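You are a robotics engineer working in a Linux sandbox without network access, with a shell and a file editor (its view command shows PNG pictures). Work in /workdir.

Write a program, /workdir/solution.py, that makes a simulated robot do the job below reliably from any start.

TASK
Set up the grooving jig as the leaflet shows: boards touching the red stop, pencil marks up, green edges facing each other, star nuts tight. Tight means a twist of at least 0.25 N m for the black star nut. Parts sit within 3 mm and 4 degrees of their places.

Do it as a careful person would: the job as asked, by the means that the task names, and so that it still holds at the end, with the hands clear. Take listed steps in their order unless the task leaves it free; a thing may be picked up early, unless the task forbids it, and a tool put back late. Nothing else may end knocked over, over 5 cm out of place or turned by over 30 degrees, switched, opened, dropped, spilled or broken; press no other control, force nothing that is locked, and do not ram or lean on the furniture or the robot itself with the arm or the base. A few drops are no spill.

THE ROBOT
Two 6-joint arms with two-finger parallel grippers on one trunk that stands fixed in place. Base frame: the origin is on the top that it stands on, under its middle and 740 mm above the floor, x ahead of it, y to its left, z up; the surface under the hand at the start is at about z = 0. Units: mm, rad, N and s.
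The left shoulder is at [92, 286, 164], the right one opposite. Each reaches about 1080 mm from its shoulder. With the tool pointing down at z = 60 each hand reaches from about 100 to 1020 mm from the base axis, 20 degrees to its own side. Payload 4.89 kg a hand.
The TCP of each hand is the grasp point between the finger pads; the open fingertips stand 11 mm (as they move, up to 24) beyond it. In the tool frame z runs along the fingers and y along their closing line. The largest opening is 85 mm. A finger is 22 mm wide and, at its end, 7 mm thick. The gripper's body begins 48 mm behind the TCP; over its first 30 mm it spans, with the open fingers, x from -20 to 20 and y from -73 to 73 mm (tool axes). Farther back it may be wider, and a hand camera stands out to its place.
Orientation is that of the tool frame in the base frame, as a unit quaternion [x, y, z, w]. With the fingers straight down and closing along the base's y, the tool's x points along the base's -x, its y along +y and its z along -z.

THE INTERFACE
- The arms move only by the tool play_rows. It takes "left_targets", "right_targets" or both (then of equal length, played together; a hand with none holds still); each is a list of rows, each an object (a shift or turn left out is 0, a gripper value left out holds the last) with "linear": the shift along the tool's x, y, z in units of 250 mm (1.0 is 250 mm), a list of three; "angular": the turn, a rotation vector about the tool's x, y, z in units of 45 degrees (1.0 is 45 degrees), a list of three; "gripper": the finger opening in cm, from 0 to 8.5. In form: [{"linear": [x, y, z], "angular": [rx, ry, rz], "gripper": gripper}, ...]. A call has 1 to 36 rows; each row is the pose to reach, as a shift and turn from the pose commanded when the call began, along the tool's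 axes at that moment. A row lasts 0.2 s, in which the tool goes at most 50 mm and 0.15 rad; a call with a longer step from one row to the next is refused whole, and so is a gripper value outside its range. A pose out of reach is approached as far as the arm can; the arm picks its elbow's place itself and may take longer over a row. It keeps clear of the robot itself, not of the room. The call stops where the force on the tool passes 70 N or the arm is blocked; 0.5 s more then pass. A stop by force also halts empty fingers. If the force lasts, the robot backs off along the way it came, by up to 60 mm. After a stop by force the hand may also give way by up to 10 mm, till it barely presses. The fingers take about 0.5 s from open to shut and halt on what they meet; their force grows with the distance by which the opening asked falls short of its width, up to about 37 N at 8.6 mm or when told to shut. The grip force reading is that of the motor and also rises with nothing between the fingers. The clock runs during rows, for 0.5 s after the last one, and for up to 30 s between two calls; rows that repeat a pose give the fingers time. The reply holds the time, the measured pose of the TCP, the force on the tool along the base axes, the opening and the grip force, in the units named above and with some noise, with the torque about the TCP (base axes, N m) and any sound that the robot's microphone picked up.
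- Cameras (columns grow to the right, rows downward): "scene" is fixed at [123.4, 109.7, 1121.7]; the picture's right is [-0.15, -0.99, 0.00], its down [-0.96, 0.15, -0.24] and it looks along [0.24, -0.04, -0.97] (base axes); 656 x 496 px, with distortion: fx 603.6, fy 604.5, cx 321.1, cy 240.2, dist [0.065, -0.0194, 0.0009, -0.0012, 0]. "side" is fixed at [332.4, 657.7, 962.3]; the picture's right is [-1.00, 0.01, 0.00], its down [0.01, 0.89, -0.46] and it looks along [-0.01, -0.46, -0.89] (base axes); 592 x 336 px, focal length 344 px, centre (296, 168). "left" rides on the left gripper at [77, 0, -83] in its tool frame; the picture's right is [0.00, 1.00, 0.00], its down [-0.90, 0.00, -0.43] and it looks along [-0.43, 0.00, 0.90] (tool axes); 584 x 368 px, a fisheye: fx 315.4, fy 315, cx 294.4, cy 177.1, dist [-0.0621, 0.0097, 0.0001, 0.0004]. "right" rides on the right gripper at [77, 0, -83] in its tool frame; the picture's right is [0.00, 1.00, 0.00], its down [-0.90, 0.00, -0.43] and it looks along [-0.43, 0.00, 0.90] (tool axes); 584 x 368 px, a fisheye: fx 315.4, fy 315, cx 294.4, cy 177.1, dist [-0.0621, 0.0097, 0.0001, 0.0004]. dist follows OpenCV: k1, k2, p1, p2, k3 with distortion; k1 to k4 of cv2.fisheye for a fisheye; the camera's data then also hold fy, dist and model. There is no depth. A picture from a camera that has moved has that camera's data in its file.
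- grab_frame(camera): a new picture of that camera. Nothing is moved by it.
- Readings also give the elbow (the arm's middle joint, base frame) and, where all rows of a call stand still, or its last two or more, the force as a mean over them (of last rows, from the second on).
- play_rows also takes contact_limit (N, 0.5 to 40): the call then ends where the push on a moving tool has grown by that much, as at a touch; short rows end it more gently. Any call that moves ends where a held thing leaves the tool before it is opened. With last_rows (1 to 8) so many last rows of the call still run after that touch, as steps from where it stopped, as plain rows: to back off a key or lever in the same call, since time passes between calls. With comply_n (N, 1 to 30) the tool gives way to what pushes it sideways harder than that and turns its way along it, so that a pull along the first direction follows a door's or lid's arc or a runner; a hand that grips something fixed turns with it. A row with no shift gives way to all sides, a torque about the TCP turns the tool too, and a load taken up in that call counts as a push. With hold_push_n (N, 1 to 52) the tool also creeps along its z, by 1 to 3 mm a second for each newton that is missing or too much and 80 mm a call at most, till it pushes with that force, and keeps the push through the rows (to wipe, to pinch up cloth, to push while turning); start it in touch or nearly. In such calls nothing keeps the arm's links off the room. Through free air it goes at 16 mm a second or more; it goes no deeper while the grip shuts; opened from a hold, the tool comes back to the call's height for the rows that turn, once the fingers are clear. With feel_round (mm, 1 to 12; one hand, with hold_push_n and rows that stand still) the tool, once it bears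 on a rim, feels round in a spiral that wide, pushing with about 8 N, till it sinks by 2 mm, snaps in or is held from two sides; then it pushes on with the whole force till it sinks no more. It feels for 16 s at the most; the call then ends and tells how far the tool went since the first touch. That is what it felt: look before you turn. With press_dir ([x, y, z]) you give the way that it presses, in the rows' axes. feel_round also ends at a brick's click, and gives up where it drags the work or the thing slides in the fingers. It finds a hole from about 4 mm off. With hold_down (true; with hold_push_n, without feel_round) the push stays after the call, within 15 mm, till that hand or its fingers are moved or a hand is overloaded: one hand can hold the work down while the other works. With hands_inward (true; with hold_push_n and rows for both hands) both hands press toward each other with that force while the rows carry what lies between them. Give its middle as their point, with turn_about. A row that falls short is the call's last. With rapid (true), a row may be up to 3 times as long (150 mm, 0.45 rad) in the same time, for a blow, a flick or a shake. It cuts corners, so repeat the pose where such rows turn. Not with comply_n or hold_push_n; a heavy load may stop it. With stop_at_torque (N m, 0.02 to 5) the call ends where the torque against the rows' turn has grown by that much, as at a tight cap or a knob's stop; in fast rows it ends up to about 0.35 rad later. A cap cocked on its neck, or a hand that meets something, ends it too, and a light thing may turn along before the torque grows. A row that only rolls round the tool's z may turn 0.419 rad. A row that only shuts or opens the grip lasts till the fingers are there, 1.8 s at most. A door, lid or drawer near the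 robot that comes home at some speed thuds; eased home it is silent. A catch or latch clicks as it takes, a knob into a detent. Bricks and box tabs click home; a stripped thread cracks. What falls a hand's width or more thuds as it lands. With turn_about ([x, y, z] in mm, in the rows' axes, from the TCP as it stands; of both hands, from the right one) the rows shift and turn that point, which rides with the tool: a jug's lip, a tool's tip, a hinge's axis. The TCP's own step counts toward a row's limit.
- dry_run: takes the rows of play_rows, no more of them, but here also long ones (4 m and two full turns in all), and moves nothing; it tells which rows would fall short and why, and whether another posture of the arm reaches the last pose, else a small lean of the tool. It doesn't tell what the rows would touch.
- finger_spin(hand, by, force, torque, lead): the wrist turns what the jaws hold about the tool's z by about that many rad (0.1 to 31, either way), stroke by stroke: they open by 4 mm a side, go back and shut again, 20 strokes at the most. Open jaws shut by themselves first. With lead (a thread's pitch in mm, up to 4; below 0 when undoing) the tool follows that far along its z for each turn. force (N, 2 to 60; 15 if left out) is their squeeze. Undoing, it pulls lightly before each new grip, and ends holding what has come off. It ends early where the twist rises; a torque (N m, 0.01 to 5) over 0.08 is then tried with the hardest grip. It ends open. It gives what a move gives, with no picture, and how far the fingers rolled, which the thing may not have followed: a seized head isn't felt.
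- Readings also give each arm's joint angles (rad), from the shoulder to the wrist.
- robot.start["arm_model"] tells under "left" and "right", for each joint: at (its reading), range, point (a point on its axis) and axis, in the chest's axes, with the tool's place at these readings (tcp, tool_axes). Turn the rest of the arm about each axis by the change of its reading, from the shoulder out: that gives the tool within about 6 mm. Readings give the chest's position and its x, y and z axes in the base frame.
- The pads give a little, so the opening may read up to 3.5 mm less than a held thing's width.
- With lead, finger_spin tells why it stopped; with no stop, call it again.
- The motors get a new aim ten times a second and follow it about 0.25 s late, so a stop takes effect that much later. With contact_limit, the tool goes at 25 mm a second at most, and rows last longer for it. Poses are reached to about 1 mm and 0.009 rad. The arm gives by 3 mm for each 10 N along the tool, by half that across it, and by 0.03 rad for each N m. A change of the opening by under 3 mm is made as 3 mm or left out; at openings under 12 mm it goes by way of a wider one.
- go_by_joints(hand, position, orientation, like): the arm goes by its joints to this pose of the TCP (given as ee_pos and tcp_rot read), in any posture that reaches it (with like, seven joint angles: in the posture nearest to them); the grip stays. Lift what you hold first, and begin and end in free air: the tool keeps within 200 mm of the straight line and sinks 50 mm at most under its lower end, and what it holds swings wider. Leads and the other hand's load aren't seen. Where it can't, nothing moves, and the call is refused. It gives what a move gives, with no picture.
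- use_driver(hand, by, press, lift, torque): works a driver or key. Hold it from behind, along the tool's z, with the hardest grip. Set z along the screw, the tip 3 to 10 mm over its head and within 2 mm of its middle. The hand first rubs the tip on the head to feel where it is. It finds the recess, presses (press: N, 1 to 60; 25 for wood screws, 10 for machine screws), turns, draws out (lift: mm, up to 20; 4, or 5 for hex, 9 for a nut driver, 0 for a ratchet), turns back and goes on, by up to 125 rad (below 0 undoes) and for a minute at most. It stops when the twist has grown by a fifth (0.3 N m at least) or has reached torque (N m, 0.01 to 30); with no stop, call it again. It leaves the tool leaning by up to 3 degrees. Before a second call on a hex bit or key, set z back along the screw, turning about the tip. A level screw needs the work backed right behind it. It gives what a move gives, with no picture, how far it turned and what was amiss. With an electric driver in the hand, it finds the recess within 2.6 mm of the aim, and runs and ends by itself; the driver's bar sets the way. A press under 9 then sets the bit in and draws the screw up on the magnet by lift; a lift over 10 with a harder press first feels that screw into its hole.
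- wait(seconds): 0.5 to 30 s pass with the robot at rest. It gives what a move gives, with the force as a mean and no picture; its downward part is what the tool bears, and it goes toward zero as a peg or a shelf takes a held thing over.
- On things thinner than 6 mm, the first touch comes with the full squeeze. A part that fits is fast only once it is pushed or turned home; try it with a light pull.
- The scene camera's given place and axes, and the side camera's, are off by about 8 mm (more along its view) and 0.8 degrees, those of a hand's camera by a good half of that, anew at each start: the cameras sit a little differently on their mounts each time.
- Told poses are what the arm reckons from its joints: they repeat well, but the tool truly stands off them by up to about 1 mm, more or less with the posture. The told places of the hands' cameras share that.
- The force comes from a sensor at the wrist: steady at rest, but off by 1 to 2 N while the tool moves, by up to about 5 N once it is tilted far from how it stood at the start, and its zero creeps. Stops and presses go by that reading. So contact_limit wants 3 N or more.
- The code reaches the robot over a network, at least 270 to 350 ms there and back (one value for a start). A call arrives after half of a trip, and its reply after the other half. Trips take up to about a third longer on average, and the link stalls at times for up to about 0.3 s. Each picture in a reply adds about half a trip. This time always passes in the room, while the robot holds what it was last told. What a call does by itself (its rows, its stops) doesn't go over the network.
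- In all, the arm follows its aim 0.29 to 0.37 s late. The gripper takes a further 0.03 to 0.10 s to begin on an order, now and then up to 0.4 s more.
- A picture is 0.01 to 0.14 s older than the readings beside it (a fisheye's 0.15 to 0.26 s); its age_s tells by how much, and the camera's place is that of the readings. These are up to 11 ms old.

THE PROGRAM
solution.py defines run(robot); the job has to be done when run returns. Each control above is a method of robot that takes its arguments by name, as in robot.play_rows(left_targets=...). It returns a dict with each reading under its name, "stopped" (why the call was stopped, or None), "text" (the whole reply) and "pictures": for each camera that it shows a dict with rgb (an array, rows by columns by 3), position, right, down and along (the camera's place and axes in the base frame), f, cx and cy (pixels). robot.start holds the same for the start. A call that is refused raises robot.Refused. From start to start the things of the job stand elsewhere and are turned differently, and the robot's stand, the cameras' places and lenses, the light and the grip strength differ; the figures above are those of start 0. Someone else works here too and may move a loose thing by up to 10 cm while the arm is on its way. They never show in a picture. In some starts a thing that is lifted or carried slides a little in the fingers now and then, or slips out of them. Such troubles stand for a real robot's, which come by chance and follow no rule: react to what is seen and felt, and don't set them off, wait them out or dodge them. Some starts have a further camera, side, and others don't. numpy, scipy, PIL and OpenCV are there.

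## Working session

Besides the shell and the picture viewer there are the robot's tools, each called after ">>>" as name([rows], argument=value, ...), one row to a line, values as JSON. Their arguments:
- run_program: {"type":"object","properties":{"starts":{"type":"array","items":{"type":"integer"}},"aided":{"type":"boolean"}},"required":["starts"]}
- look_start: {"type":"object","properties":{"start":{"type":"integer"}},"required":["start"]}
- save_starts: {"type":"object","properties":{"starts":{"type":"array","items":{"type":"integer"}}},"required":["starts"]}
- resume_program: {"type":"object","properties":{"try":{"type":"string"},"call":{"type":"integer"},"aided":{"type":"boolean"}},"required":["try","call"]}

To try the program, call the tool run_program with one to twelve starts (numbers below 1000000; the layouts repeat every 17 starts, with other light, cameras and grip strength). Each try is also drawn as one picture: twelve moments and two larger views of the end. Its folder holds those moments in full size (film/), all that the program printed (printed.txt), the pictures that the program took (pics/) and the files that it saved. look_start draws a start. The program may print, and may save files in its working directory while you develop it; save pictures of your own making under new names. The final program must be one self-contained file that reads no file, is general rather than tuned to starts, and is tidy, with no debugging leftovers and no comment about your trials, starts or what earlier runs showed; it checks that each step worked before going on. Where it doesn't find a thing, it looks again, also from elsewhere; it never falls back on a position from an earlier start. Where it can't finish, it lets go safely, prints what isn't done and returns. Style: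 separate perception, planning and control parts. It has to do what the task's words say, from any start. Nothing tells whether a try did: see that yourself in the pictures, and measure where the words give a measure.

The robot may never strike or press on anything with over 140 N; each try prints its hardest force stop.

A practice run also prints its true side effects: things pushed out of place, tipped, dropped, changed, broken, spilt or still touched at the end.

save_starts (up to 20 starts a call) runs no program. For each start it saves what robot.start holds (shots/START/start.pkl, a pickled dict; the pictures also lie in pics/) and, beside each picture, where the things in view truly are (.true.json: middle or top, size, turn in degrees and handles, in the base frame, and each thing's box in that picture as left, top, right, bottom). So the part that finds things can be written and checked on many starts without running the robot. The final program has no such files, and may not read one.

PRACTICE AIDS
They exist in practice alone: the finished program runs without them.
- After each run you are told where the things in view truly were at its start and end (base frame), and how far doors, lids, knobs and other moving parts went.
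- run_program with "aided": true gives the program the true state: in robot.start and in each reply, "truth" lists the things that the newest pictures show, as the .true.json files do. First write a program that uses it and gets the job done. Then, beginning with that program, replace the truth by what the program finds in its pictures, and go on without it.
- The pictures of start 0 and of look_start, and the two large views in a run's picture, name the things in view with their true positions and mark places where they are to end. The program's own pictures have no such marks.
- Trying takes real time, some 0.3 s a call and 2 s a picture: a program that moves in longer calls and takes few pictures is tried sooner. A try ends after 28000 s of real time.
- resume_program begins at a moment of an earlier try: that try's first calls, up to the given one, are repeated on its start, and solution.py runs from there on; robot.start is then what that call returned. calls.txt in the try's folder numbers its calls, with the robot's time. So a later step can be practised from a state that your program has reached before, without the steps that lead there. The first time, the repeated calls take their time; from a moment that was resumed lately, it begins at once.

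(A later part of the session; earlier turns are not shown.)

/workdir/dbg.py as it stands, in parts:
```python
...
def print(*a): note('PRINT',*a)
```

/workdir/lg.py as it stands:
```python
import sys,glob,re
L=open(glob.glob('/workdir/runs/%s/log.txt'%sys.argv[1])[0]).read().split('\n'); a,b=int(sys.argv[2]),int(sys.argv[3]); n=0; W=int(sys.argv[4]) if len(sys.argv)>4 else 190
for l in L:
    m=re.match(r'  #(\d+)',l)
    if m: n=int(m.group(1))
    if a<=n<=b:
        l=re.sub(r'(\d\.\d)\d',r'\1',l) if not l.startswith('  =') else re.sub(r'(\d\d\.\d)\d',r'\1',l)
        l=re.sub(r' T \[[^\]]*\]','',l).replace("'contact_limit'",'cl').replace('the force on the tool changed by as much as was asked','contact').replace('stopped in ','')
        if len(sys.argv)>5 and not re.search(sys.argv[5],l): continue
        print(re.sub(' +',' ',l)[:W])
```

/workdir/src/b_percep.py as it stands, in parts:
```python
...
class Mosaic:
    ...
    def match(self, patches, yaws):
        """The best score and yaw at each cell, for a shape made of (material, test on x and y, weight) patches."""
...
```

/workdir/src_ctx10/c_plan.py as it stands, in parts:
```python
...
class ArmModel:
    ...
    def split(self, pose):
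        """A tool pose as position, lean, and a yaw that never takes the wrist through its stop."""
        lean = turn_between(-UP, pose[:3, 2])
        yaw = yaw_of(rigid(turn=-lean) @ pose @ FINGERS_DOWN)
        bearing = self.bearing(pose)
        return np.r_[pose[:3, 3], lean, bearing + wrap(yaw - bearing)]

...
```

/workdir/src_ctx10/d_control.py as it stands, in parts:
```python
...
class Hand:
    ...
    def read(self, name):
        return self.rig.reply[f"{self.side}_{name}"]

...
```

View /workdir/v/a.png

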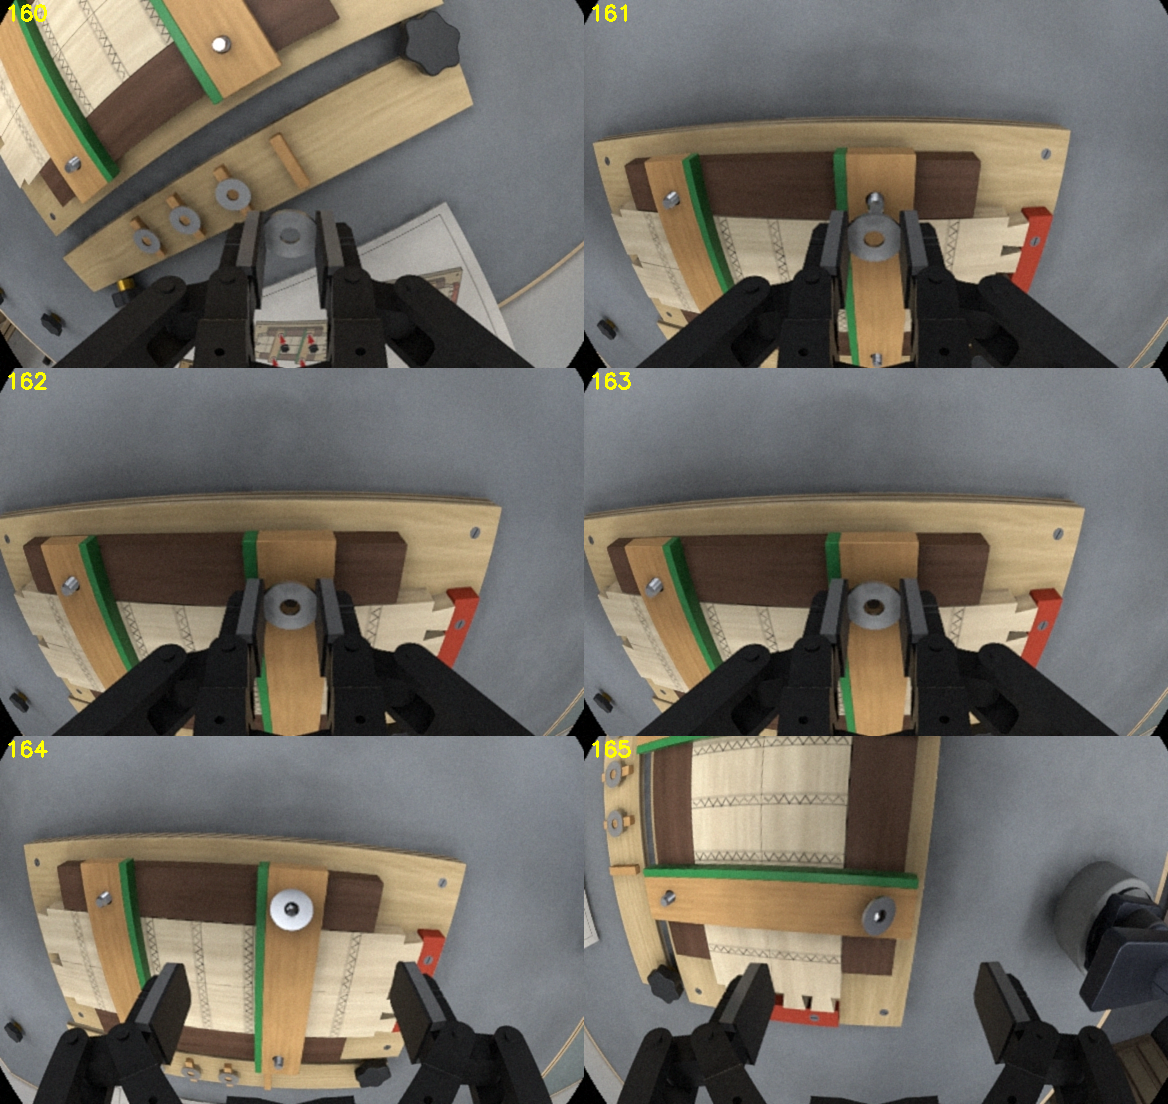

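```bash
cd /workdir && python3 lg.py 035_start161 425 500 210
```

```text
 #425 look right pic156 <434.2 -16.2 96.8 y-175.3 t179.8>
 #426 t926.9 r 7r <434.8 -16.8 97.0 y-85.5 t179.7> F [-0.1 0.4 -0.2] gap 85.3 0.0 
 #427 look right pic157 <434.8 -16.8 97.0 y-85.5 t179.7>
 = measure_lying washer, (pic156, pic157), <434.4 -16.0 18.0 y18.3 t0.73> -> <434.5 -16.6 19.3 y-89.0 t0.00> 0.2s
> take Grip(right washer<434.5 -16.6 19.3 y-89.0 t0.0> hold<0.0 0.0 19.2 y-120.0 t180.0> o42)
 #428 t932.1 r 18r <434.6 -17.1 112.7 y150.7 t179.7> F [-0.3 0.1 -0.7] gap 41.6 0.1 
 #429 look right pic158 <434.6 -17.1 112.7 y150.7 t179.7>
 = refit_round washer, (pic158), <434.5 -16.6 19.3 y-89.0 t0.00>, ndarray, (2, 2, 0.50, 0.01, 0.01, 0.01) -> (<434.7 -16.7 19.4 y-89.0 t0.11>, 1.20) 0.1s
 = measure_again washer, pic158, <434.5 -16.6 19.3 y-89.0 t0.00> -> <434.7 -16.7 19.4 y-89.0 t0.11> 0.1s
 #430 t934.3 r 4r <435.3 -16.5 67.0 y150.8 t179.6> F [0.2 0.4 0.3] gap 41.6 0.0 
 #431 look right pic159 <435.3 -16.5 67.0 y150.8 t179.6>
 = refit_round washer, (pic159), <434.7 -16.7 19.4 y-89.0 t0.11>, ndarray, (2, 2, 0.50, 0.01, 0.01, 0.01) -> (<434.7 -16.9 19.4 y-89.0 t0.22>, 1.17) 0.1s
 = measure_again washer, pic159, <434.7 -16.7 19.4 y-89.0 t0.11> -> <434.7 -16.9 19.4 y-89.0 t0.22> 0.1s
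 #432 t937.5 r 9r {cl: 4.0} <434.8 -16.6 38.6 y150.8 t179.6> F [0.7 0.3 0.5] gap 41.6 0.1 
 #433 t939.5 r 2r <434.7 -16.7 38.5 y150.9 t179.6> F [0.1 0.1 0.2] gap 22.0 21.6 
 #434 t941.4 r 5r <434.5 -16.8 112.4 y150.8 t179.6> F [ 0. 0.1 -1. ] gap 22.0 21.4 
 #435 look right pic160 <434.5 -16.8 112.4 y150.8 t179.6>
 = refit_round washer, (pic160), <434.5 -17.0 93.3 y-89.1 t0.22>, ndarray, (2.50, 0.40, 1.50, 0.15, 0.02, 0.15) -> (<434.9 -17.1 93.3 y-89.2 t1.90>, 0.67) 0.1s
< take right
> slip_over_studs right, <62.5 71.3 35.0 y-150.0 t0.0>
> line_up right, <62.5 71.3 35.0 y-150.0 t0.0>, 7.0, 0.4
 #436 t944.5 r 8r <209.0 -8.0 97.8 y179.9 t177.8> F [ 0.4 0.2 -0.3] gap 22.0 21.2 
 #437 look right pic161 <209.0 -8.0 97.8 y179.9 t177.8>
 = refit_round washer, (pic161), <208.9 -8.18 78.7 y-59.9 t0.35>, ndarray, (2.50, 0.40, 1.50, 0.15, 0.02, 0.15) -> (<210.5 -8.01 78.7 y-60.0 t1.16>, 0.77) 0.1s
 = fit_jig <0.31 0.01 -0.38 y0.08 t0.01>
 #438 t946.6 r 3r <206.6 -7.6 78.6 y-180.0 t179.7> F [-0.1 0.4 -0.2] gap 22.0 21.3 
 #439 look right pic162 <206.6 -7.6 78.6 y-180.0 t179.7>
 = refit_round washer, (pic162), <208.8 -7.46 59.5 y-60.0 t0.26>, ndarray, (2.50, 0.40, 1.50, 0.15, 0.02, 0.15) -> (<209.3 -7.44 59.3 y-60.0 t1.93>, 0.85) 0.1s
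 = fit_jig <0.28 0.48 -0.29 y0.05 t0.00>
 #440 t948.5 r 2r <205.8 -7.1 78.3 y-180.0 t179.7> F [-0.1 0.2 -0.3] gap 22.0 21.0 
 #441 look right pic163 <205.8 -7.1 78.3 y-180.0 t179.7>
 = refit_round washer, (pic163), <208.6 -6.94 59.0 y-60.0 t0.26>, ndarray, (2.50, 0.40, 1.50, 0.15, 0.02, 0.15) -> (<208.7 -7.04 59.2 y-60.0 t2.85>, 0.85) 0.1s
 = fit_jig <0.11 0.37 -0.27 y-0.01 t0.00>
< line_up <205.5 -7.3 72.5 y180.0 t179.9>
 #442 t951.1 r 5r {cl: 4.0} <205.7 -6.7 73.5 y-180.0 t179.7> F [-0.2 0. -0.1] gap 22.0 21.0 STOP row 5 (right hand): contact; the commanded pose now lies on the row's line, as far along as t
 #443 t952.4 r 1r {cl: 4.0} <205.5 -7.0 73.4 y-180.0 t179.7> F [0.3 0. 0.1] gap 22.0 20.8 STOP row 1 (right hand): contact; the commanded pose now lies on the row's line, as far along as t
 #444 t953.9 r 2r <205.5 -7.0 73.4 y-180.0 t179.5> F [ 0. 0.1 -0.1] gap 28.4 0.0 
 #445 t955.7 r 5r <205.4 -7.7 147.6 y179.8 t179.5> F [ 0. 0.3 -0.9] gap 28.4 0.1 
> see_on_stud slot:washer[63. 71.]
 #446 t957.0 r 2r <208.7 -7.8 127.1 y-175.3 t179.8> F [-0.4 0.1 -0.4] gap 85.3 0.0 
 #447 look right pic164 <208.7 -7.8 127.1 y-175.3 t179.8>
 #448 t959.7 r 7r <208.8 -7.7 127.2 y-85.5 t179.7> F [-0.3 0. 0. ] gap 85.3 0.2 
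 #449 look right pic165 <208.8 -7.7 127.2 y-85.5 t179.7>
 = refit_round washer, (pic164, pic165), <208.9 -7.47 50.1 y89.9 t0.00>, ndarray, (2, 2, 8, 0.10, 0.10, 0.10) -> (<206.2 -7.27 53.3 y89.9 t7.50>, 0.74) 0.2s
< see_on_stud 5.2
> examine washer<434.6 -60.5 18.2 y-139.8 t1.8>
 #450 t964.1 r 14r <435.1 -60.7 96.1 y-175.1 t179.4> F [-0.2 0.4 -0.5] gap 85.3 0.1 
 #451 look right pic166 <435.1 -60.7 96.1 y-175.1 t179.4>
 #452 t968.3 r 14r <434.7 -60.1 97.1 y-85.8 t179.7> F [-0.1 0. -0.7] gap 85.3 0.0 
 #453 look right pic167 <434.7 -60.1 97.1 y-85.8 t179.7>
 = measure_lying washer, (pic166, pic167), <434.6 -60.5 18.2 y-139.8 t1.88> -> <434.3 -60.8 19.7 y-171.7 t0.00> 0.2s
> take Grip(right washer<434.3 -60.8 19.7 y-171.7 t0.0> hold<0.0 0.0 19.2 y180.0 t180.0> o42)
 #454 t972.7 r 14r <433.7 -60.8 113.6 y8.3 t179.8> F [-0.3 0.2 -0.9] gap 42.4 0.0 
 #455 look right pic168 <433.7 -60.8 113.6 y8.3 t179.8>
 = refit_round washer, (pic168), <434.3 -60.8 19.7 y-171.7 t0.00>, ndarray, (2, 2, 0.50, 0.01, 0.01, 0.01) -> (<434.6 -60.8 19.9 y-171.7 t0.04>, 1.18) 0.1s
 = measure_again washer, pic168, <434.3 -60.8 19.7 y-171.7 t0.00> -> <434.6 -60.8 19.9 y-171.7 t0.04> 0.1s
 #456 t974.9 r 4r <434.3 -60.7 67.1 y8.2 t179.8> F [-0.2 0.1 0.1] gap 42.4 0.1 
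 #457 look right pic169 <434.3 -60.7 67.1 y8.2 t179.8>
 = refit_round washer, (pic169), <434.6 -60.8 19.9 y-171.7 t0.04>, ndarray, (2, 2, 0.50, 0.01, 0.01, 0.01) -> (<434.5 -61.0 19.8 y-171.7 t0.08>, 1.13) 0.1s
 = measure_again washer, pic169, <434.6 -60.8 19.9 y-171.7 t0.04> -> <434.5 -61.0 19.8 y-171.7 t0.08> 0.1s
 #458 t978.2 r 9r {cl: 4.0} <434.8 -61.2 39.1 y8.2 t179.8> F [-0.3 0.1 0.1] gap 42.4 0.1 
 #459 t979.6 r 2r <434.7 -61.2 39.2 y8.2 t179.8> F [-0.8 0.3 -0.2] gap 23.7 19.0 
 #460 t981.5 r 5r <434.7 -61.4 112.8 y8.2 t179.8> F [ 0.1 0.5 -1.3] gap 23.7 18.6 
 #461 look right pic170 <434.7 -61.4 112.8 y8.2 t179.8>
 = refit_round washer, (pic170), <434.5 -61.2 93.4 y-171.7 t0.08>, ndarray, (2.50, 0.40, 1.50, 0.15, 0.02, 0.15) -> (<433.7 -61.4 93.5 y-171.7 t0.96>, 0.79) 0.1s
< take right
> slip_over_studs right, <62.5 -71.3 35.0 y-0.0 t0.0>
> line_up right, <62.5 -71.3 35.0 y-0.0 t0.0>, 7.0, 0.4
 #462 t985.9 r 15r <351.3 -8.9 97.6 y-90.0 t179.3> F [ 0.4 0. -0.5] gap 23.7 18.9 
 #463 look right pic171 <351.3 -8.9 97.6 y-90.0 t179.3>
 = refit_round washer, (pic171), <351.3 -8.16 78.3 y90.0 t0.43>, ndarray, (2.50, 0.40, 1.50, 0.15, 0.02, 0.15) -> (<351.2 -9.09 78.0 y90.0 t0.59>, 0.78) 0.1s
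 = fit_jig <-0.04 -0.24 -0.09 y0.13 t0.01>
 #464 t988.1 r 3r <351.5 -7.6 79.8 y-90.0 t179.8> F [ 0. 0.4 -0.5] gap 23.7 18.7 
 #465 look right pic172 <351.5 -7.6 79.8 y-90.0 t179.8>
 = refit_round washer, (pic172), <351.4 -7.57 60.2 y90.0 t0.16>, ndarray, (2.50, 0.40, 1.50, 0.15, 0.02, 0.15) -> (<351.3 -7.73 59.9 y90.0 t1.05>, 0.76) 0.1s
 = fit_jig <-0.16 -0.04 -0.15 y0.09 t0.01>
< line_up <351.6 -7.5 72.6 y-89.9 t179.9>
 #466 t990.6 r 5r {cl: 4.0} <351.4 -7.8 72.8 y-90.0 t179.8> F [0. 0.6 0.3] gap 23.7 18.8 
 #467 t991.6 r 1r {cl: 4.0} <351.6 -7.9 71.7 y-90.0 t179.8> F [ 0.1 1. -0.1] gap 23.7 18.1 
 #468 t993.1 r 2r <351.6 -7.9 71.7 y-90.0 t179.8> F [ 0.2 0.7 -0.4] gap 28.8 0.1 
 #469 t995.0 r 5r <351.1 -7.8 146.1 y-90.0 t179.8> F [ 0.3 -0.1 -1. ] gap 28.8 0.1 
> see_on_stud slot:washer[ 63. -71.]
 #470 t998.5 r 13r <351.4 -7.2 126.9 y-175.1 t179.7> F [ 0.2 0.1 -0.3] gap 85.3 0.0 
 #471 look right pic173 <351.4 -7.2 126.9 y-175.1 t179.7>
 #472 t1001.2 r 7r <351.5 -7.2 126.9 y-85.3 t179.8> F [ 0.1 0.3 -0.2] gap 85.3 0.0 
 #473 look right pic174 <351.5 -7.2 126.9 y-85.3 t179.8>
 = refit_round washer, (pic173, pic174), <351.5 -7.61 50.1 y89.9 t0.00>, ndarray, (2, 2, 8, 0.10, 0.10, 0.10) -> (<351.3 -7.50 48.7 y89.9 t0.47>, 1.10) 0.2s
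< see_on_stud 0.5
> examine washer<434.2 -148.4 17.7 y-118.9 t2.5>
 #474 t1005.6 r 14r <434.2 -148.5 97.0 y-175.3 t179.8> F [ 0.1 1. -0.2] gap 85.3 0.0 
 #475 look right pic175 <434.2 -148.5 97.0 y-175.3 t179.8>
 #476 t1008.4 r 7r <434.0 -148.2 97.6 y-85.3 t179.7> F [-0.4 0.5 -0.7] gap 85.3 0.1 
 #477 look right pic176 <434.0 -148.2 97.6 y-85.3 t179.7>
 = measure_lying washer, (pic175, pic176), <434.2 -148.4 17.7 y-118.9 t2.50> -> <434.4 -148.9 19.6 y-90.8 t0.00> 0.3s
> take Grip(right washer<434.4 -148.9 19.6 y-90.8 t0.0> hold<0.0 0.0 19.2 y-120.0 t180.0> o42)
 #478 t1013.6 r 18r <434.9 -148.7 112.1 y149.1 t179.8> F [ 0.3 0.3 -0.7] gap 41.6 0.1 
 #479 look right pic177 <434.9 -148.7 112.1 y149.1 t179.8>
 = refit_round washer, (pic177), <434.4 -148.9 19.6 y-90.8 t0.00>, ndarray, (2, 2, 0.50, 0.01, 0.01, 0.01) -> (<434.4 -149.0 19.6 y-90.8 t0.15>, 1.19) 0.1s
 = measure_again washer, pic177, <434.4 -148.9 19.6 y-90.8 t0.00> -> <434.4 -149.0 19.6 y-90.8 t0.15> 0.1s
 #480 t1015.8 r 4r <434.3 -149.5 67.2 y149.1 t179.6> F [0.3 0.2 0.1] gap 41.6 0.1 
 #481 look right pic178 <434.3 -149.5 67.2 y149.1 t179.6>
 = refit_round washer, (pic178), <434.4 -149.0 19.6 y-90.8 t0.15>, ndarray, (2, 2, 0.50, 0.01, 0.01, 0.01) -> (<434.3 -149.0 19.5 y-90.8 t0.15>, 1.15) 0.1s
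 = measure_again washer, pic178, <434.4 -149.0 19.6 y-90.8 t0.15> -> <434.3 -149.0 19.5 y-90.8 t0.15> 0.1s
 #482 t1019.1 r 9r {cl: 4.0} <434.2 -149.7 39.7 y149.1 t179.6> F [-0.1 0.4 0. ] gap 41.6 0.0 
 #483 t1020.5 r 2r <434.4 -149.6 40.4 y149.1 t179.7> F [-0.6 0.2 2.8] gap 23.2 18.4 
 #484 t1022.4 r 5r <434.0 -150.0 113.1 y149.1 t179.6> F [ 0.2 0.6 -0.8] gap 23.2 18.8 
 #485 look right pic179 <434.0 -150.0 113.1 y149.1 t179.6>
 = refit_round washer, (pic179), <433.9 -149.4 92.2 y-90.8 t0.17>, ndarray, (2.50, 0.40, 1.50, 0.15, 0.02, 0.15) -> (<434.1 -149.6 92.2 y-90.9 t3.78>, 0.67) 0.1s
< take right
> slip_over_studs right, <-62.5 71.3 35.0 y180.0 t0.0>
> line_up right, <-62.5 71.3 35.0 y180.0 t0.0>, 7.0, 0.4
 #486 t1025.5 r 8r <209.7 -131.7 99.3 y149.8 t176.1> F [ 0.6 0.2 -0.5] gap 22.4 21.8 
 #487 look right pic180 <209.7 -131.7 99.3 y149.8 t176.1>
 = refit_round washer, (pic180), <208.7 -130.6 78.4 y-90.2 t0.14>, ndarray, (2.50, 0.40, 1.50, 0.15, 0.02, 0.15) -> (<209.4 -131.1 78.3 y-90.2 t0.73>, 0.80) 0.1s
 = fit_jig <0.25 -0.03 0.23 y0.12 t0.03>
 #488 t1027.6 r 3r <207.8 -132.9 80.8 y149.8 t179.8> F [0.5 0.5 0. ] gap 22.4 21.6 
 #489 look right pic181 <207.8 -132.9 80.8 y149.8 t179.8>
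 = refit_round washer, (pic181), <208.7 -133.1 59.8 y-90.1 t0.16>, ndarray, (2.50, 0.40, 1.50, 0.15, 0.02, 0.15) -> (<208.5 -133.1 59.6 y-90.1 t2.06>, 0.82) 0.1s
 = fit_jig <0.09 0.29 0.27 y0.07 t0.01>
 #490 t1029.6 r 2r <207.8 -132.9 80.9 y149.8 t179.8> F [ 0.3 0.2 -0.2] gap 22.4 20.9 
 #491 look right pic182 <207.8 -132.9 80.9 y149.8 t179.8>
 = refit_round washer, (pic182), <208.6 -133.1 59.7 y-90.1 t0.16>, ndarray, (2.50, 0.40, 1.50, 0.15, 0.02, 0.15) -> (<208.6 -133.2 59.4 y-90.1 t1.56>, 0.80) 0.1s
 = fit_jig <0.12 0.31 0.27 y0.07 t0.01>
 #492 t1031.5 r 2r <207.7 -132.9 81.8 y149.8 t179.8> F [-0.2 0. 0. ] gap 22.4 21.3 
 #493 look right pic183 <207.7 -132.9 81.8 y149.8 t179.8>
 = refit_round washer, (pic183), <208.6 -133.2 60.3 y-90.1 t0.16>, ndarray, (2.50, 0.40, 1.50, 0.15, 0.02, 0.15) -> (<208.6 -133.2 60.2 y-90.1 t1.35>, 0.81) 0.1s
 = fit_jig <0.22 0.31 0.31 y0.06 t0.02>
 #494 t1033.4 r 2r <207.7 -132.9 81.7 y149.8 t179.8> F [ 0.2 -0.1 -0.1] gap 22.4 21.8 
< line_up <207.5 -132.1 74.9 y150.0 t179.9>
 #495 t1035.2 r 5r {cl: 4.0} <208.1 -132.6 77.8 y150.0 t179.8> F [0.2 0.3 0.5] gap 22.4 21.2 STOP row 5 (right hand): contact; the commanded pose now lies on the row's line, as far along as t
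 #496 t1038.0 r 3r {'hold_push_n': 8, 'feel_round': 3} <208.9 -132.8 70.2 y149.9 t179.8> F [0.3 0.6 0.4] gap 22.4 21.4 STOP row 3 (right hand): it sank and bears again, or is held from two sides; the commanded 
 TEXT the right tool went since the first touch: [0.3, -0.4, -6.7]
 #497 t1039.0 r 1r {cl: 4.0} <208.7 -132.7 74.2 y150.0 t179.8> F [ 0.3 0.5 -0.8] gap 22.4 21.1 
 #498 t1040.5 r 2r <208.7 -132.7 74.1 y149.9 t179.8> F [ 0. 0. -0.7] gap 28.4 0.1 
 #499 t1042.4 r 5r <208.1 -133.1 148.1 y149.9 t179.8> F [ 0.3 0.4 -0.7] gap 28.4 0.0 
> see_on_stud slot:washer[-63. 71.]
 #500 t1044.7 r 7r <208.5 -132.1 127.3 y-175.1 t179.8> F [0. 0.2 0.7] gap 84.8 0.0 
```

```bash
cd /workdir && cat > t_stud.py <<'E'
import glob,re,numpy as np
np.set_printoptions(precision=2,suppress=True,linewidth=200)
R={'washer':[],'star nut':[]}; S=[]
for f in sorted(glob.glob('runs/0[23]*/log.txt')):
    L=open(f).read().split('\n')
    for i,l in enumerate(L):
        m=re.match(r'  = refit_round (washer|star nut), \(.*?\), <(\S+) (\S+) (\S+) y\S+ t\S+>, ndarray, \(2, 2, 8.*-> \(<(\S+) (\S+) (\S+) y\S+ t(\S+)>, (\S+)\)',l)
        if m:
            v=list(map(float,m.groups()[1:])); R[m.group(1)].append((f[5:-8],np.hypot(v[3]-v[0],v[4]-v[1]),v[5]-v[2]+2,v[6],v[7]))
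for k,r in R.items():
    a=np.array([x[1:] for x in r]); print(k,len(a)); print(np.percentile(a,[0,1,5,50,95,99,100],axis=0))
    for x in r:
        if x[1]>1.2 or abs(x[2])>1.5 or x[3]>3 or x[4]<0.85: print('  ',x[0],np.array(x[1:]))
E
python3 t_stud.py; ls *.py | tr '\n' ' '; grep -n "class Kind" -A62 src/a_head.py
```

```text
washer 169
[[ 0.05 -0.14  0.04  0.62]
 [ 0.08  0.09  0.08  0.71]
 [ 0.18  0.3   0.15  1.02]
 [ 0.53  0.84  0.6   1.08]
 [ 1.01  1.49  1.46  1.12]
 [ 1.24  2.53  4.9   1.14]
 [ 2.71  5.25  7.5   1.15]]
   020_start87 [0.37 1.61 0.68 1.04]
   020_start87 [0.37 1.61 0.66 1.01]
   020_start87 [0.78 1.56 0.04 1.02]
   020_start95 [0.12 1.73 0.24 1.08]
   021_start111 [0.99 1.52 1.07 1.07]
   025_start128 [0.54 1.88 2.01 1.04]
   027_start138 [1.33 3.03 5.25 0.66]
   028_start142 [1.09 2.3  4.74 0.62]
   035_start161 [2.71 5.25 7.5  0.74]
star nut 180
[[ 0.04 -1.53  0.18  0.95]
 [ 0.06 -1.2   0.21  0.97]
 [ 0.09 -1.03  0.3   1.01]
 [ 0.36 -0.38  1.09  1.08]
 [ 0.76  3.04  2.07  1.12]
 [ 0.93  4.11  2.43  1.14]
 [ 1.19  4.16  2.63  1.15]]
   025_start121 [ 0.63 -1.53  0.97  1.07]
   028_start141 [0.34 3.99 1.24 1.11]
   028_start141 [0.33 3.84 0.52 1.12]
   028_start141 [0.71 2.79 0.32 1.07]
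   028_start141 [0.26 2.71 0.84 1.07]
   028_start142 [0.42 3.86 1.36 1.13]
   028_start142 [0.55 3.84 0.82 1.13]
   028_start142 [0.94 2.21 1.55 1.  ]
   028_start142 [0.39 3.02 1.02 0.98]
   028_start143 [0.77 3.9  0.89 1.04]
   028_start143 [0.56 4.16 1.05 1.04]
   028_start143 [0.37 2.9  0.8  0.98]
   028_start143 [0.16 2.73 0.59 1.06]
   028_start144 [0.21 4.1  1.37 1.09]
   028_start144 [0.26 4.14 2.13 1.08]
   028_start144 [0.06 3.45 0.74 1.04]
   028_start144 [0.11 2.81 0.9  1.08]
cam.py data.py dbg.py dd.py ed.py exp1.py exp2.py exp3.py exp_dry.py exp_f.py exp_stop.py exp_w.py exp_w2.py expf.py inj.py inj2.py lg.py lib0.py mkcache.py mont.py res.py rs.py sh.py solution.py t_askew.py t_askew2.py t_askew3.py t_base.py t_c2.py t_cal.py t_clip.py t_cover.py t_dry.py t_dry2.py t_exp.py t_fail.py t_flat.py t_flat2.py t_foot.py t_force.py t_geo.py t_hb.py t_held.py t_insp.py t_lift.py t_mem.py t_noway.py t_nut.py t_nutdim.py t_pinch.py t_plan.py t_plan2.py t_push.py t_recal.py t_reg.py t_roll.py t_self.py t_spot.py t_stud.py t_wall.py t_wash.py t_wz.py t_x.py tr.py truth.py why.py 144:class Kind:
145-    """A kind of part. Its frame lies in the middle of its top, with x along it."""
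146-    name: str
147-    length: float
148-    width: float
149-    thickness: float
150-    material: str = ""
151-    hole_offset: float = 0.0
152-    mark: tuple = ()      # a material, and the spots where it shows only if the part lies the right way round
153-    discs: tuple = ()     # what a round part is made of: (radius, top, bottom)
154-    ridges: tuple = ()
155-
156-    @property
157-    def block(self):
158-        return np.array([(-self.length / 2, -self.width / 2, -self.thickness), (self.length / 2, self.width / 2, 0)])
159-
160-    @property
161-    def middle(self):
162-        """The middle of what the fingers hold."""
163-        return (self.discs[0][2] if self.discs else -self.thickness) / 2 * UP
164-
165-    def solids(self, pose):
166-        """The part as (frame, boxes in that frame) pairs."""
167-        if not self.discs:
168-            return [(pose, [self.block, *self.ridges])]
169-        blocks = [((-radius, -0.35 * radius, bottom), (radius, 0.35 * radius, top))
170-                  for radius, top, bottom in self.discs]
171-        return [(pose @ level(yaw=turn * np.pi / 4), blocks) for turn in range(4)]
172-
173-    def underside(self, pose):
174-        """The height of the part's lowest point."""
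175-        if not self.discs:
176-            return carry(pose, list(itertools.product(*self.block.T)))[:, 2].min()
177-        return pose[2, 3] + min(height * pose[2, 2] - radius * length(pose[2, :2])
178-                                for radius, *heights in self.discs for height in heights)
179-
180-
181-BOARD = Kind("board", 320, 52, 16, "maple", mark=("maple", [(x, y, 0) for x in (-147, -149, -151) for y in (-1, 0, 1)]))
182-STRIP = Kind("fence strip", 240, 36, 16, "walnut", STUD_X)
183-RAIL = Kind("guide rail", 192, 40, 12, "beech", STUD_Y, ("green", [(x, -17, 0) for x in range(-90, 91, 10)]))
184-WASHER = Kind("washer", 24, 24, 2, discs=((12, 0, -2),))
185-NUT = Kind("star nut", 39.5, 39.5, 25, discs=((19.75, 0, -13), (9.5, -13, -25)))
186-HARDWARE_BOARD = Kind("hardware board", 400, 52, 9, "plywood",
187-                      ridges=tuple(((x - 3, -18, 0), (x + 3, 18, 8)) for x in (-66, -22, 22, 66)))
188-HOLE_RADIUS, GREEN_BAND, PENCIL_SPACING, THREAD_PITCH = 4.5, 6.0, 36.0, 1.25
189-LEAFLET_WIDTH, LEAFLET_LENGTH, LEAFLET_SLOPE = 420.0, 297.0, np.radians(63)
```

```bash
cd /workdir && sed -n 1,235p src/c_plan.py
```

```text
# ======================================================================================
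# Planning
# ======================================================================================

class ArmModel:
    """Closed-form kinematics of one arm, elbow up, for a batch of tool poses."""

    BALLS_OF_FOOT, BALLS_TO_ELBOW = 2, 22
    MOST_LEAN_BACK, MOST_BEND = np.radians(53), np.radians(160.5)    # near these the arm meets the robot's body

    def __init__(self, model, chest):
        points, axes = np.array(model["point"]) + chest, np.array(model["axis"])
        across = axes[1]

        def in_plane(link):
            return length(link - across * (link @ across))

        self.base = points[0]
        self.sense = axes[0][2]
        self.shoulder_side, self.elbow_side, self.wrist_side = (points[[1, 3, 5]] - self.base) @ across
        self.upper, self.fore = in_plane(points[3] - points[1]), in_plane(points[4] - points[3])
        self.wrist = abs((points[6] - points[5]) @ axes[5])
        self.hand = abs((np.array(model["tcp"]) + chest - points[5]) @ axes[6])
        self.limits = np.array(model["range"])[[0, 1, 3, 4, 5, 6]]
        self.limits[1, 0], self.limits[2, 1] = -self.MOST_LEAN_BACK, self.MOST_BEND

    def bearing(self, poses):
        """The direction of the arm's plane."""
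        centre = poses[..., :3, 3] - self.hand * poses[..., :3, 2] - self.base
        sine = np.clip(self.wrist_side / length(centre[..., :2]), -1, 1)
        return np.arctan2(centre[..., 1], centre[..., 0]) - np.arcsin(sine)

    def solve(self, poses):
        """Joint angles, the joints' places, and how far (rad) the nearest joint is from its limit."""
        along = poses[:, :3, 2]
        centre = poses[:, :3, 3] - self.hand * along
        bearing = self.bearing(poses)
        out, across = heading(bearing), heading(bearing + np.pi / 2)
        link = unit(np.cross(along, across))
        reach = centre - self.wrist * link - self.base
        ahead, above = (reach * out).sum(1), reach[:, 2]
        cosine = (ahead ** 2 + above ** 2 - self.upper ** 2 - self.fore ** 2) / (2 * self.upper * self.fore)
        bend = np.arccos(np.clip(cosine, -1, 1))
        lean = np.arctan2(ahead, above) - np.arctan2(self.fore * np.sin(bend), self.upper + self.fore * np.cos(bend))
        roll = np.arctan2((np.cross(-link, poses[:, :3, 0]) * along).sum(1), -(link * poses[:, :3, 0]).sum(1))
        joints = np.stack([self.sense * bearing, lean, bend,
                           lean + bend + np.arctan2(link[:, 2], (link * out).sum(1)),
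                           np.pi / 2 - self.sense * np.arcsin(np.clip((along * across).sum(1), -1, 1)),
                           self.sense * roll], 1)
        room = np.minimum(joints - self.limits[:, 0], self.limits[:, 1] - joints).min(1)
        room = np.minimum(room, (length((centre - self.base)[:, :2]) - abs(self.wrist_side) - 20) / 100)
        room = np.minimum(room, bend - 0.25)
        shoulder = self.base + self.shoulder_side * across
        upper = self.upper * (np.sin(lean)[:, None] * out + np.cos(lean)[:, None] * UP)
        places = {"shoulder": shoulder, "upper end": shoulder + upper,
                  "elbow": self.base + upper + self.elbow_side * across,
                  "fore end": self.base + ahead[:, None] * out + above[:, None] * UP + self.elbow_side * across,
                  "wrist": centre - self.wrist * link, "centre": centre, "flange": centre + 100 * along,
                  "across": across, "link": link, "along": along}
        return joints, places, room

    def balls(self, poses):
        """The arm without its gripper as balls (x, y, z, radius), from its foot to its flange."""
        at = self.solve(poses)[1]
        base = np.broadcast_to(self.base, at["centre"].shape)
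        outward = np.sign(self.shoulder_side) * at["across"]
        chain = [(base * (1, 1, 0), base * (1, 1, 0.5), 2, 78), (base + 15 * UP, at["shoulder"] + 15 * outward, 4, 66),
                 (at["shoulder"], at["upper end"], 9, 60), (at["upper end"] + 15 * outward, at["elbow"], 3, 66),
                 (at["elbow"], at["fore end"], 8, 48), (at["fore end"] - 15 * outward, at["wrist"], 4, 48),
                 (at["wrist"] - 15 * at["link"], at["centre"], 3, 48),
                 (at["centre"] - 15 * at["along"], at["flange"], 3, 46)]
        balls = []
        for start, end, count, radius in chain:
            middles = start[:, None] + np.linspace(0, 1, count)[:, None] * (end - start)[:, None]
            balls.append(np.concatenate([middles, np.full((len(poses), count, 1), radius)], 2))
        return np.concatenate(balls, 1)

    def split(self, pose):
        """A tool pose as position, lean, and a yaw that never takes the wrist through its stop."""
        lean = turn_between(-UP, pose[:3, 2])
        yaw = yaw_of(rigid(turn=-lean) @ pose @ FINGERS_DOWN)
        bearing = self.bearing(pose)
        return np.r_[pose[:3, 3], lean, bearing + wrap(yaw - bearing)]

    @staticmethod
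    def join(state):
        return rigid(state[:3], state[3:6]) @ level(yaw=state[6]) @ FINGERS_DOWN

    def rows_through(self, poses, shift, turn):
        """Poses along straight legs between the given ones, in steps that ease in and out."""
        rows = []
        for start, end in zip(map(self.split, poses), map(self.split, poses[1:])):
            change = end - start
            rolls_only = length(change[:3]) < 0.5 and length(change[3:6]) < 0.005
            swing = abs(change[6]) / (2.7 if rolls_only else 1) + length(change[3:6])
            count = int(np.ceil(max(length(change[:3]) / shift, swing / turn, 1)))
            weights = np.r_[0.5, np.ones(count - 1), 0.5] if count > 1 else np.ones(1)
            rows += [self.join(start + part * change) for part in np.cumsum(weights) / weights.sum()]
        return rows


class Boxes:
    """A set of boxes, made from (frame, blocks in that frame) pairs."""

    def __init__(self, groups):
        groups = [(frame, np.reshape(blocks, (-1, 2, 3))) for frame, blocks in groups]
        self.middles = np.concatenate([carry(frame, blocks.mean(1)) for frame, blocks in groups])
        self.axes = np.concatenate([np.tile(frame[:3, :3], (len(blocks), 1, 1)) for frame, blocks in groups])
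        self.halves = np.concatenate([(blocks[:, 1] - blocks[:, 0]) / 2 for _, blocks in groups])

    def gap_to_balls(self, balls):
        """The least distance to each set of balls."""
        local = np.einsum("bij,nkbi->nkbj", self.axes, balls[:, :, None, :3] - self.middles, optimize=True)
        return (length(np.maximum(abs(local) - self.halves, 0)) - balls[:, :, None, 3]).min((1, 2))

    def gap_to_boxes(self, poses, others):
        """A lower bound on the distance to other boxes, with this set carried to each of the poses."""
        axes = poses[:, None, :3, :3] @ self.axes
        offsets = others.middles - (self.middles @ poses[:, :3, :3].swapaxes(1, 2) + poses[:, None, :3, 3])[:, :, None]
        overlap = abs(np.einsum("nkij,bil->nkbjl", axes, others.axes, optimize=True))
        own = abs(offsets @ axes) - self.halves[:, None] - (overlap * others.halves[:, None]).sum(4)
        theirs = (abs(np.einsum("nkbi,bil->nkbl", offsets, others.axes, optimize=True)) - others.halves
                  - (overlap * self.halves[:, None, :, None]).sum(3))
        return np.maximum(own.max(3), theirs.max(3)).min((1, 2))

    def gap_to(self, others):
        return self.gap_to_boxes(np.eye(4)[None], others)[0]


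@dataclass(eq=False)
class Part:
    kind: Kind
    pose: np.ndarray
    placed: bool = False

    @property
    def middle(self):
        return carry(self.pose, self.kind.middle)

    def is_sight_of(self, other):
        """Whether this is only the other part seen once more; the top of a nut may pass for a washer."""
        off, kind = other.middle - self.middle, other.kind
        alike = kind is self.kind or kind is NUT and self.kind is WASHER
        return alike and length(off) < 0.7 * kind.width and (bool(kind.discs) or abs(off[2]) < 0.7 * kind.thickness)


@dataclass(eq=False)
class Slot:
    """A place in the jig, in the jig's frame; the part fits as well at each of the `turns`."""
    kind: Kind
    pose: np.ndarray
    turns: tuple = (0.0,)
    part: Part = None
    checked: bool = False


def leaflet_slots():
    """The places of the parts, in the order in which the leaflet fills them."""
    any_way, stack = tuple(np.arange(12) * np.pi / 6), BOARD.thickness + RAIL.thickness
    at_stop = STOP_FACE - BOARD.length / 2
    return ([Slot(BOARD, level(at_stop, sign * BOARD.width / 2, BOARD.thickness)) for sign in (1, -1)]
            + [Slot(STRIP, level(0, sign * STUD_Y, STRIP.thickness), (0.0, np.pi)) for sign in (1, -1)]
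            + [Slot(RAIL, level(sign * STUD_X, 0, stack, -sign * np.pi / 2)) for sign in (1, -1)]
            + [Slot(WASHER, level(*stud[:2], stack + WASHER.thickness), any_way) for stud in STUDS]
            + [Slot(NUT, level(*stud[:2], stack + WASHER.thickness + NUT.thickness), any_way) for stud in STUDS])


class Scene:
    """What is known to be on the table."""

    TABLE = ((-2000, -2000, -100), (2000, 2000, 0))
    MAST = [((-150, -52, 0), (75, 52, 150)), ((-60, -45, 0), (45, 45, 1100))]
    OFF_LIMITS = {"left": ((-600, -800, 0), (90, 0, 1100)),    # beyond the mast
                  "right": ((-600, 0, 0), (90, 800, 1100))}
    UNSEEN = [((100, -800, 0), (900, 800, 70)), ((560, -450, 0), (900, 450, 270)), ((685, -2000, 0), (900, 2000, 2000))]
    WALL = [((-2000, -BENCH_BACK - 200, -JIG_TOP), (2000, -BENCH_BACK, 2000))]
    BENCH_ENDS = [((x, -BENCH_BACK, -JIG_TOP), (x + 10, BENCH_BACK, 100)) for x in (-BENCH_HALF - 10, BENCH_HALF)]
    JIG_BLOCKS = [((JIG_ENDS[0], -JIG_HALF[1], -JIG_TOP), (JIG_ENDS[1], JIG_HALF[1], 0)),
                  ((STOP_FACE, -STOP_HALF, 0), (STOP_BACK, STOP_HALF, STOP_HEIGHT))]
    STUD_BLOCKS = [(stud - (STUD_RADIUS, STUD_RADIUS, 0), stud + (STUD_RADIUS, STUD_RADIUS, STUD_HEIGHT))
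                   for stud in STUDS]

    def __init__(self):
        self.jig = self.leaflet = None
        self.parts, self.slots = [], leaflet_slots()

    @property
    def placed(self):
        return [part for part in self.parts if part.placed]

    def loose(self, kind):
        return [part for part in self.parts if part.kind is kind and not part.placed]

    def slots_of(self, kind):
        return [slot for slot in self.slots if slot.kind is kind]

    def missing(self, kind):
        """How many parts of this kind are still to be found."""
        wanted = sum(slot.part is None for slot in self.slots_of(kind)) if self.slots_of(kind) else 1
        return wanted - len(self.loose(kind))

    def add(self, kind, poses):
        """Notes parts at these poses, as far as they are new and wanted."""
        for part in (Part(kind, pose) for pose in poses):
            new = not any(part.is_sight_of(other) for other in self.parts)
            if new and self.missing(kind) > 0 and not self.on_leaflet(part.middle) and not self.within_jig(part.middle):
                self.parts.append(part)

    def occupy(self, slot, part):
        slot.part, part.placed = part, True

    def vacate(self, part):
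        part.placed = False
        for slot in self.slots:
            if slot.part is part:
                slot.part, slot.checked = None, False

    def name_of(self, slot):
        return f"{slot.kind.name} {self.slots_of(slot.kind).index(slot) + 1}"

    def misfit(self, part, slot):
        """By what shift and what angle the part is off the slot."""
        off = inverse(self.jig @ slot.pose) @ part.pose
        turn = 0.0 if part.kind.discs else min(abs(wrap(yaw_of(off) - turn)) for turn in slot.turns)
        return off[:3, 3], np.hypot(turn, tilt_of(off))

    def expected(self, slot):
        """Where to look for the slot's part: a board where it last lay, a part on studs in its very place."""
        off = inverse(self.jig @ slot.pose) @ slot.part.pose
        if slot.kind is BOARD:
            return self.jig @ slot.pose @ level(*off[:2, 3], 0, yaw_of(off))
        return self.jig @ slot.pose
```

```bash
cd /workdir && for r in 027_start138 028_start142; do grep -n -B22 -E "refit_round washer.*\(2, 2, 8.*, 0\.6[0-9]\)" runs/$r/log.txt | sed -E 's/ T \[[^]]*\]//' | cut -c1-200; echo; done
```

```text
950-  #530 t1140.3  r 10r  <400.60 -80.50 99.00 y-89.84 t178.30> F [ 0.9 -1.1  1. ] gap 22.0 38.9 
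951-  #531 look right pic195 <400.60 -80.50 99.00 y-89.84 t178.30>
952-  = refit_round washer, (pic195), <400.18 -81.25 78.63 y90.02 t0.26>, ndarray, (2.50, 0.40, 1.50, 0.15, 0.02, 0.15) -> (<400.13 -78.68 79.01 y90.02 t1.19>, 0.77) 0.1s
953-  = fit_jig <-0.68 0.14 0.03 y-0.03 t0.02>
954-  #532 t1142.5  r 3r  <401.80 -84.90 79.80 y-89.68 t179.84> F [ 0.4 -0.6  1.6] gap 22.0 39.1 
955-  #533 look right pic196 <401.80 -84.90 79.80 y-89.68 t179.84>
956-  = refit_round washer, (pic196), <401.35 -82.39 59.89 y90.18 t0.16>, ndarray, (2.50, 0.40, 1.50, 0.15, 0.02, 0.15) -> (<401.30 -82.20 59.51 y90.18 t0.95>, 0.78) 0.1s
957-  = fit_jig <-0.52 0.45 -0.07 y-0.05 t0.01>
958-  #534 t1144.5  r 2r  <401.70 -84.90 79.80 y-89.68 t179.84> F [ 0.5 -0.3  1.6] gap 22.0 38.8 
959-  #535 look right pic197 <401.70 -84.90 79.80 y-89.68 t179.84>
960-  = refit_round washer, (pic197), <401.20 -82.18 59.51 y90.18 t0.16>, ndarray, (2.50, 0.40, 1.50, 0.15, 0.02, 0.15) -> (<401.10 -82.17 59.51 y90.18 t1.45>, 0.78) 0.1s
961-  = fit_jig <-0.50 0.39 -0.04 y-0.04 t0.01>
962-< line_up <401.40 -85.00 73.96 y-89.69 t179.95>
963-  #536 t1147.2  r 5r {'contact_limit': 4.0} <402.00 -84.70 75.20 y-89.68 t179.84> F [ 0.7 -0.3  1.5] gap 22.0 38.9 STOP stopped in row 5 (right hand): the force on the tool changed by as much as w
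964-  #537 t1148.5  r 1r {'contact_limit': 4.0} <402.00 -84.60 75.20 y-89.68 t179.84> F [ 1.  -0.4  1.6] gap 22.0 39.0 STOP stopped in row 1 (right hand): the force on the tool changed by as much as w
965-  #538 t1150.0  r 2r  <402.00 -84.60 75.10 y-89.68 t179.84> F [ 1.1 -0.4  1.1] gap 28.1 0.1 
966-  #539 t1152.0  r 5r  <401.70 -85.10 149.30 y-89.68 t179.84> F [1.4 0.  0.7] gap 28.1 0.1 
967-> see_on_stud slot:washer[-63. -71.]
968-  #540 t1156.4  r 17r  <400.80 -82.00 126.90 y157.51 t180.00> F [ 1.2 -0.5  1.2] gap 85.3 0.1 
969-  #541 look right pic198 <400.80 -82.00 126.90 y157.51 t180.00>
970-  #542 t1159.2  r 7r  <400.90 -82.00 126.90 y-112.43 t179.84> F [ 0.6 -1.   1. ] gap 85.3 0.1 
971-  #543 look right pic199 <400.90 -82.00 126.90 y-112.43 t179.84>
972:  = refit_round washer, (pic198, pic199), <401.30 -81.78 50.23 y90.21 t0.00>, ndarray, (2, 2, 8, 0.10, 0.10, 0.10) -> (<401.92 -82.96 51.26 y90.31 t5.25>, 0.66) 0.2s

692-  #388 look right pic141 <401.10 -181.90 79.90 y179.89 t179.77>
693-  = refit_round washer, (pic141), <400.78 -181.72 60.36 y-0.19 t0.23>, ndarray, (2.50, 0.40, 1.50, 0.15, 0.02, 0.15) -> (<400.72 -181.65 60.25 y-0.19 t1.80>, 0.88) 0.1s
694-  = fit_jig <0.27 0.41 0.37 y-0.17 t0.01>
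695-  #389 t821.2  r 2r  <401.20 -181.80 79.90 y179.89 t179.77> F [ 0.9 -0.5  0.2] gap 22.4 29.1 
696-  #390 look right pic142 <401.20 -181.80 79.90 y179.89 t179.77>
697-  = refit_round washer, (pic142), <400.85 -181.55 60.25 y-0.19 t0.23>, ndarray, (2.50, 0.40, 1.50, 0.15, 0.02, 0.15) -> (<400.92 -181.47 60.02 y-0.19 t1.84>, 0.88) 0.1s
698-  = fit_jig <0.29 0.40 0.36 y-0.17 t0.01>
699-  #391 t823.2  r 2r  <399.90 -182.20 81.10 y-179.54 t179.59> F [ 0.6 -0.8 -0.3] gap 22.4 29.4 
700-  #392 look right pic143 <399.90 -182.20 81.10 y-179.54 t179.59>
701-  = refit_round washer, (pic143), <399.48 -181.75 61.23 y0.38 t0.41>, ndarray, (2.50, 0.40, 1.50, 0.15, 0.02, 0.15) -> (<399.69 -181.62 60.86 y0.38 t0.96>, 0.87) 0.1s
702-  = fit_jig <0.43 0.28 0.35 y-0.16 t0.01>
703-  #393 t825.3  r 2r  <399.80 -182.10 81.10 y179.89 t179.54> F [ 1.5 -0.4 -0.3] gap 22.4 29.8 
704-< line_up <400.29 -182.01 74.02 y-179.87 t179.99>
705-  #394 t827.3  r 5r {'contact_limit': 4.0} <400.70 -181.90 75.20 y179.89 t179.77> F [ 0.7 -0.9  0.7] gap 22.4 29.4 STOP stopped in row 5 (right hand): the force on the tool changed by as much as w
706-  #395 t828.7  r 1r {'contact_limit': 4.0} <400.70 -181.90 75.20 y179.89 t179.77> F [ 0.7 -0.8  0.7] gap 22.4 30.4 STOP stopped in row 1 (right hand): the force on the tool changed by as much as w
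707-  #396 t830.2  r 2r  <400.60 -181.90 75.10 y-179.54 t179.77> F [ 1.  -0.6 -0.1] gap 28.4 0.1 
708-  #397 t832.2  r 5r  <401.00 -181.80 149.60 y-179.54 t179.77> F [ 0.7 -0.1 -0.3] gap 28.4 0.1 
709-> see_on_stud slot:washer[-63. -71.]
710-  #398 t834.5  r 6r  <400.90 -181.90 127.70 y-148.79 t179.59> F [ 0.4 -1.1  0.1] gap 85.1 0.0 
711-  #399 look right pic144 <400.90 -181.90 127.70 y-148.79 t179.59>
712-  #400 t838.8  r 14r  <400.80 -181.80 127.60 y-58.41 t180.00> F [ 0.7 -0.1 -0.2] gap 85.1 0.1 
713-  #401 look right pic145 <400.80 -181.80 127.60 y-58.41 t180.00>
714:  = refit_round washer, (pic144, pic145), <400.64 -181.78 50.43 y90.21 t0.00>, ndarray, (2, 2, 8, 0.10, 0.10, 0.10) -> (<400.05 -180.86 50.73 y90.28 t4.74>, 0.62) 0.3s
```

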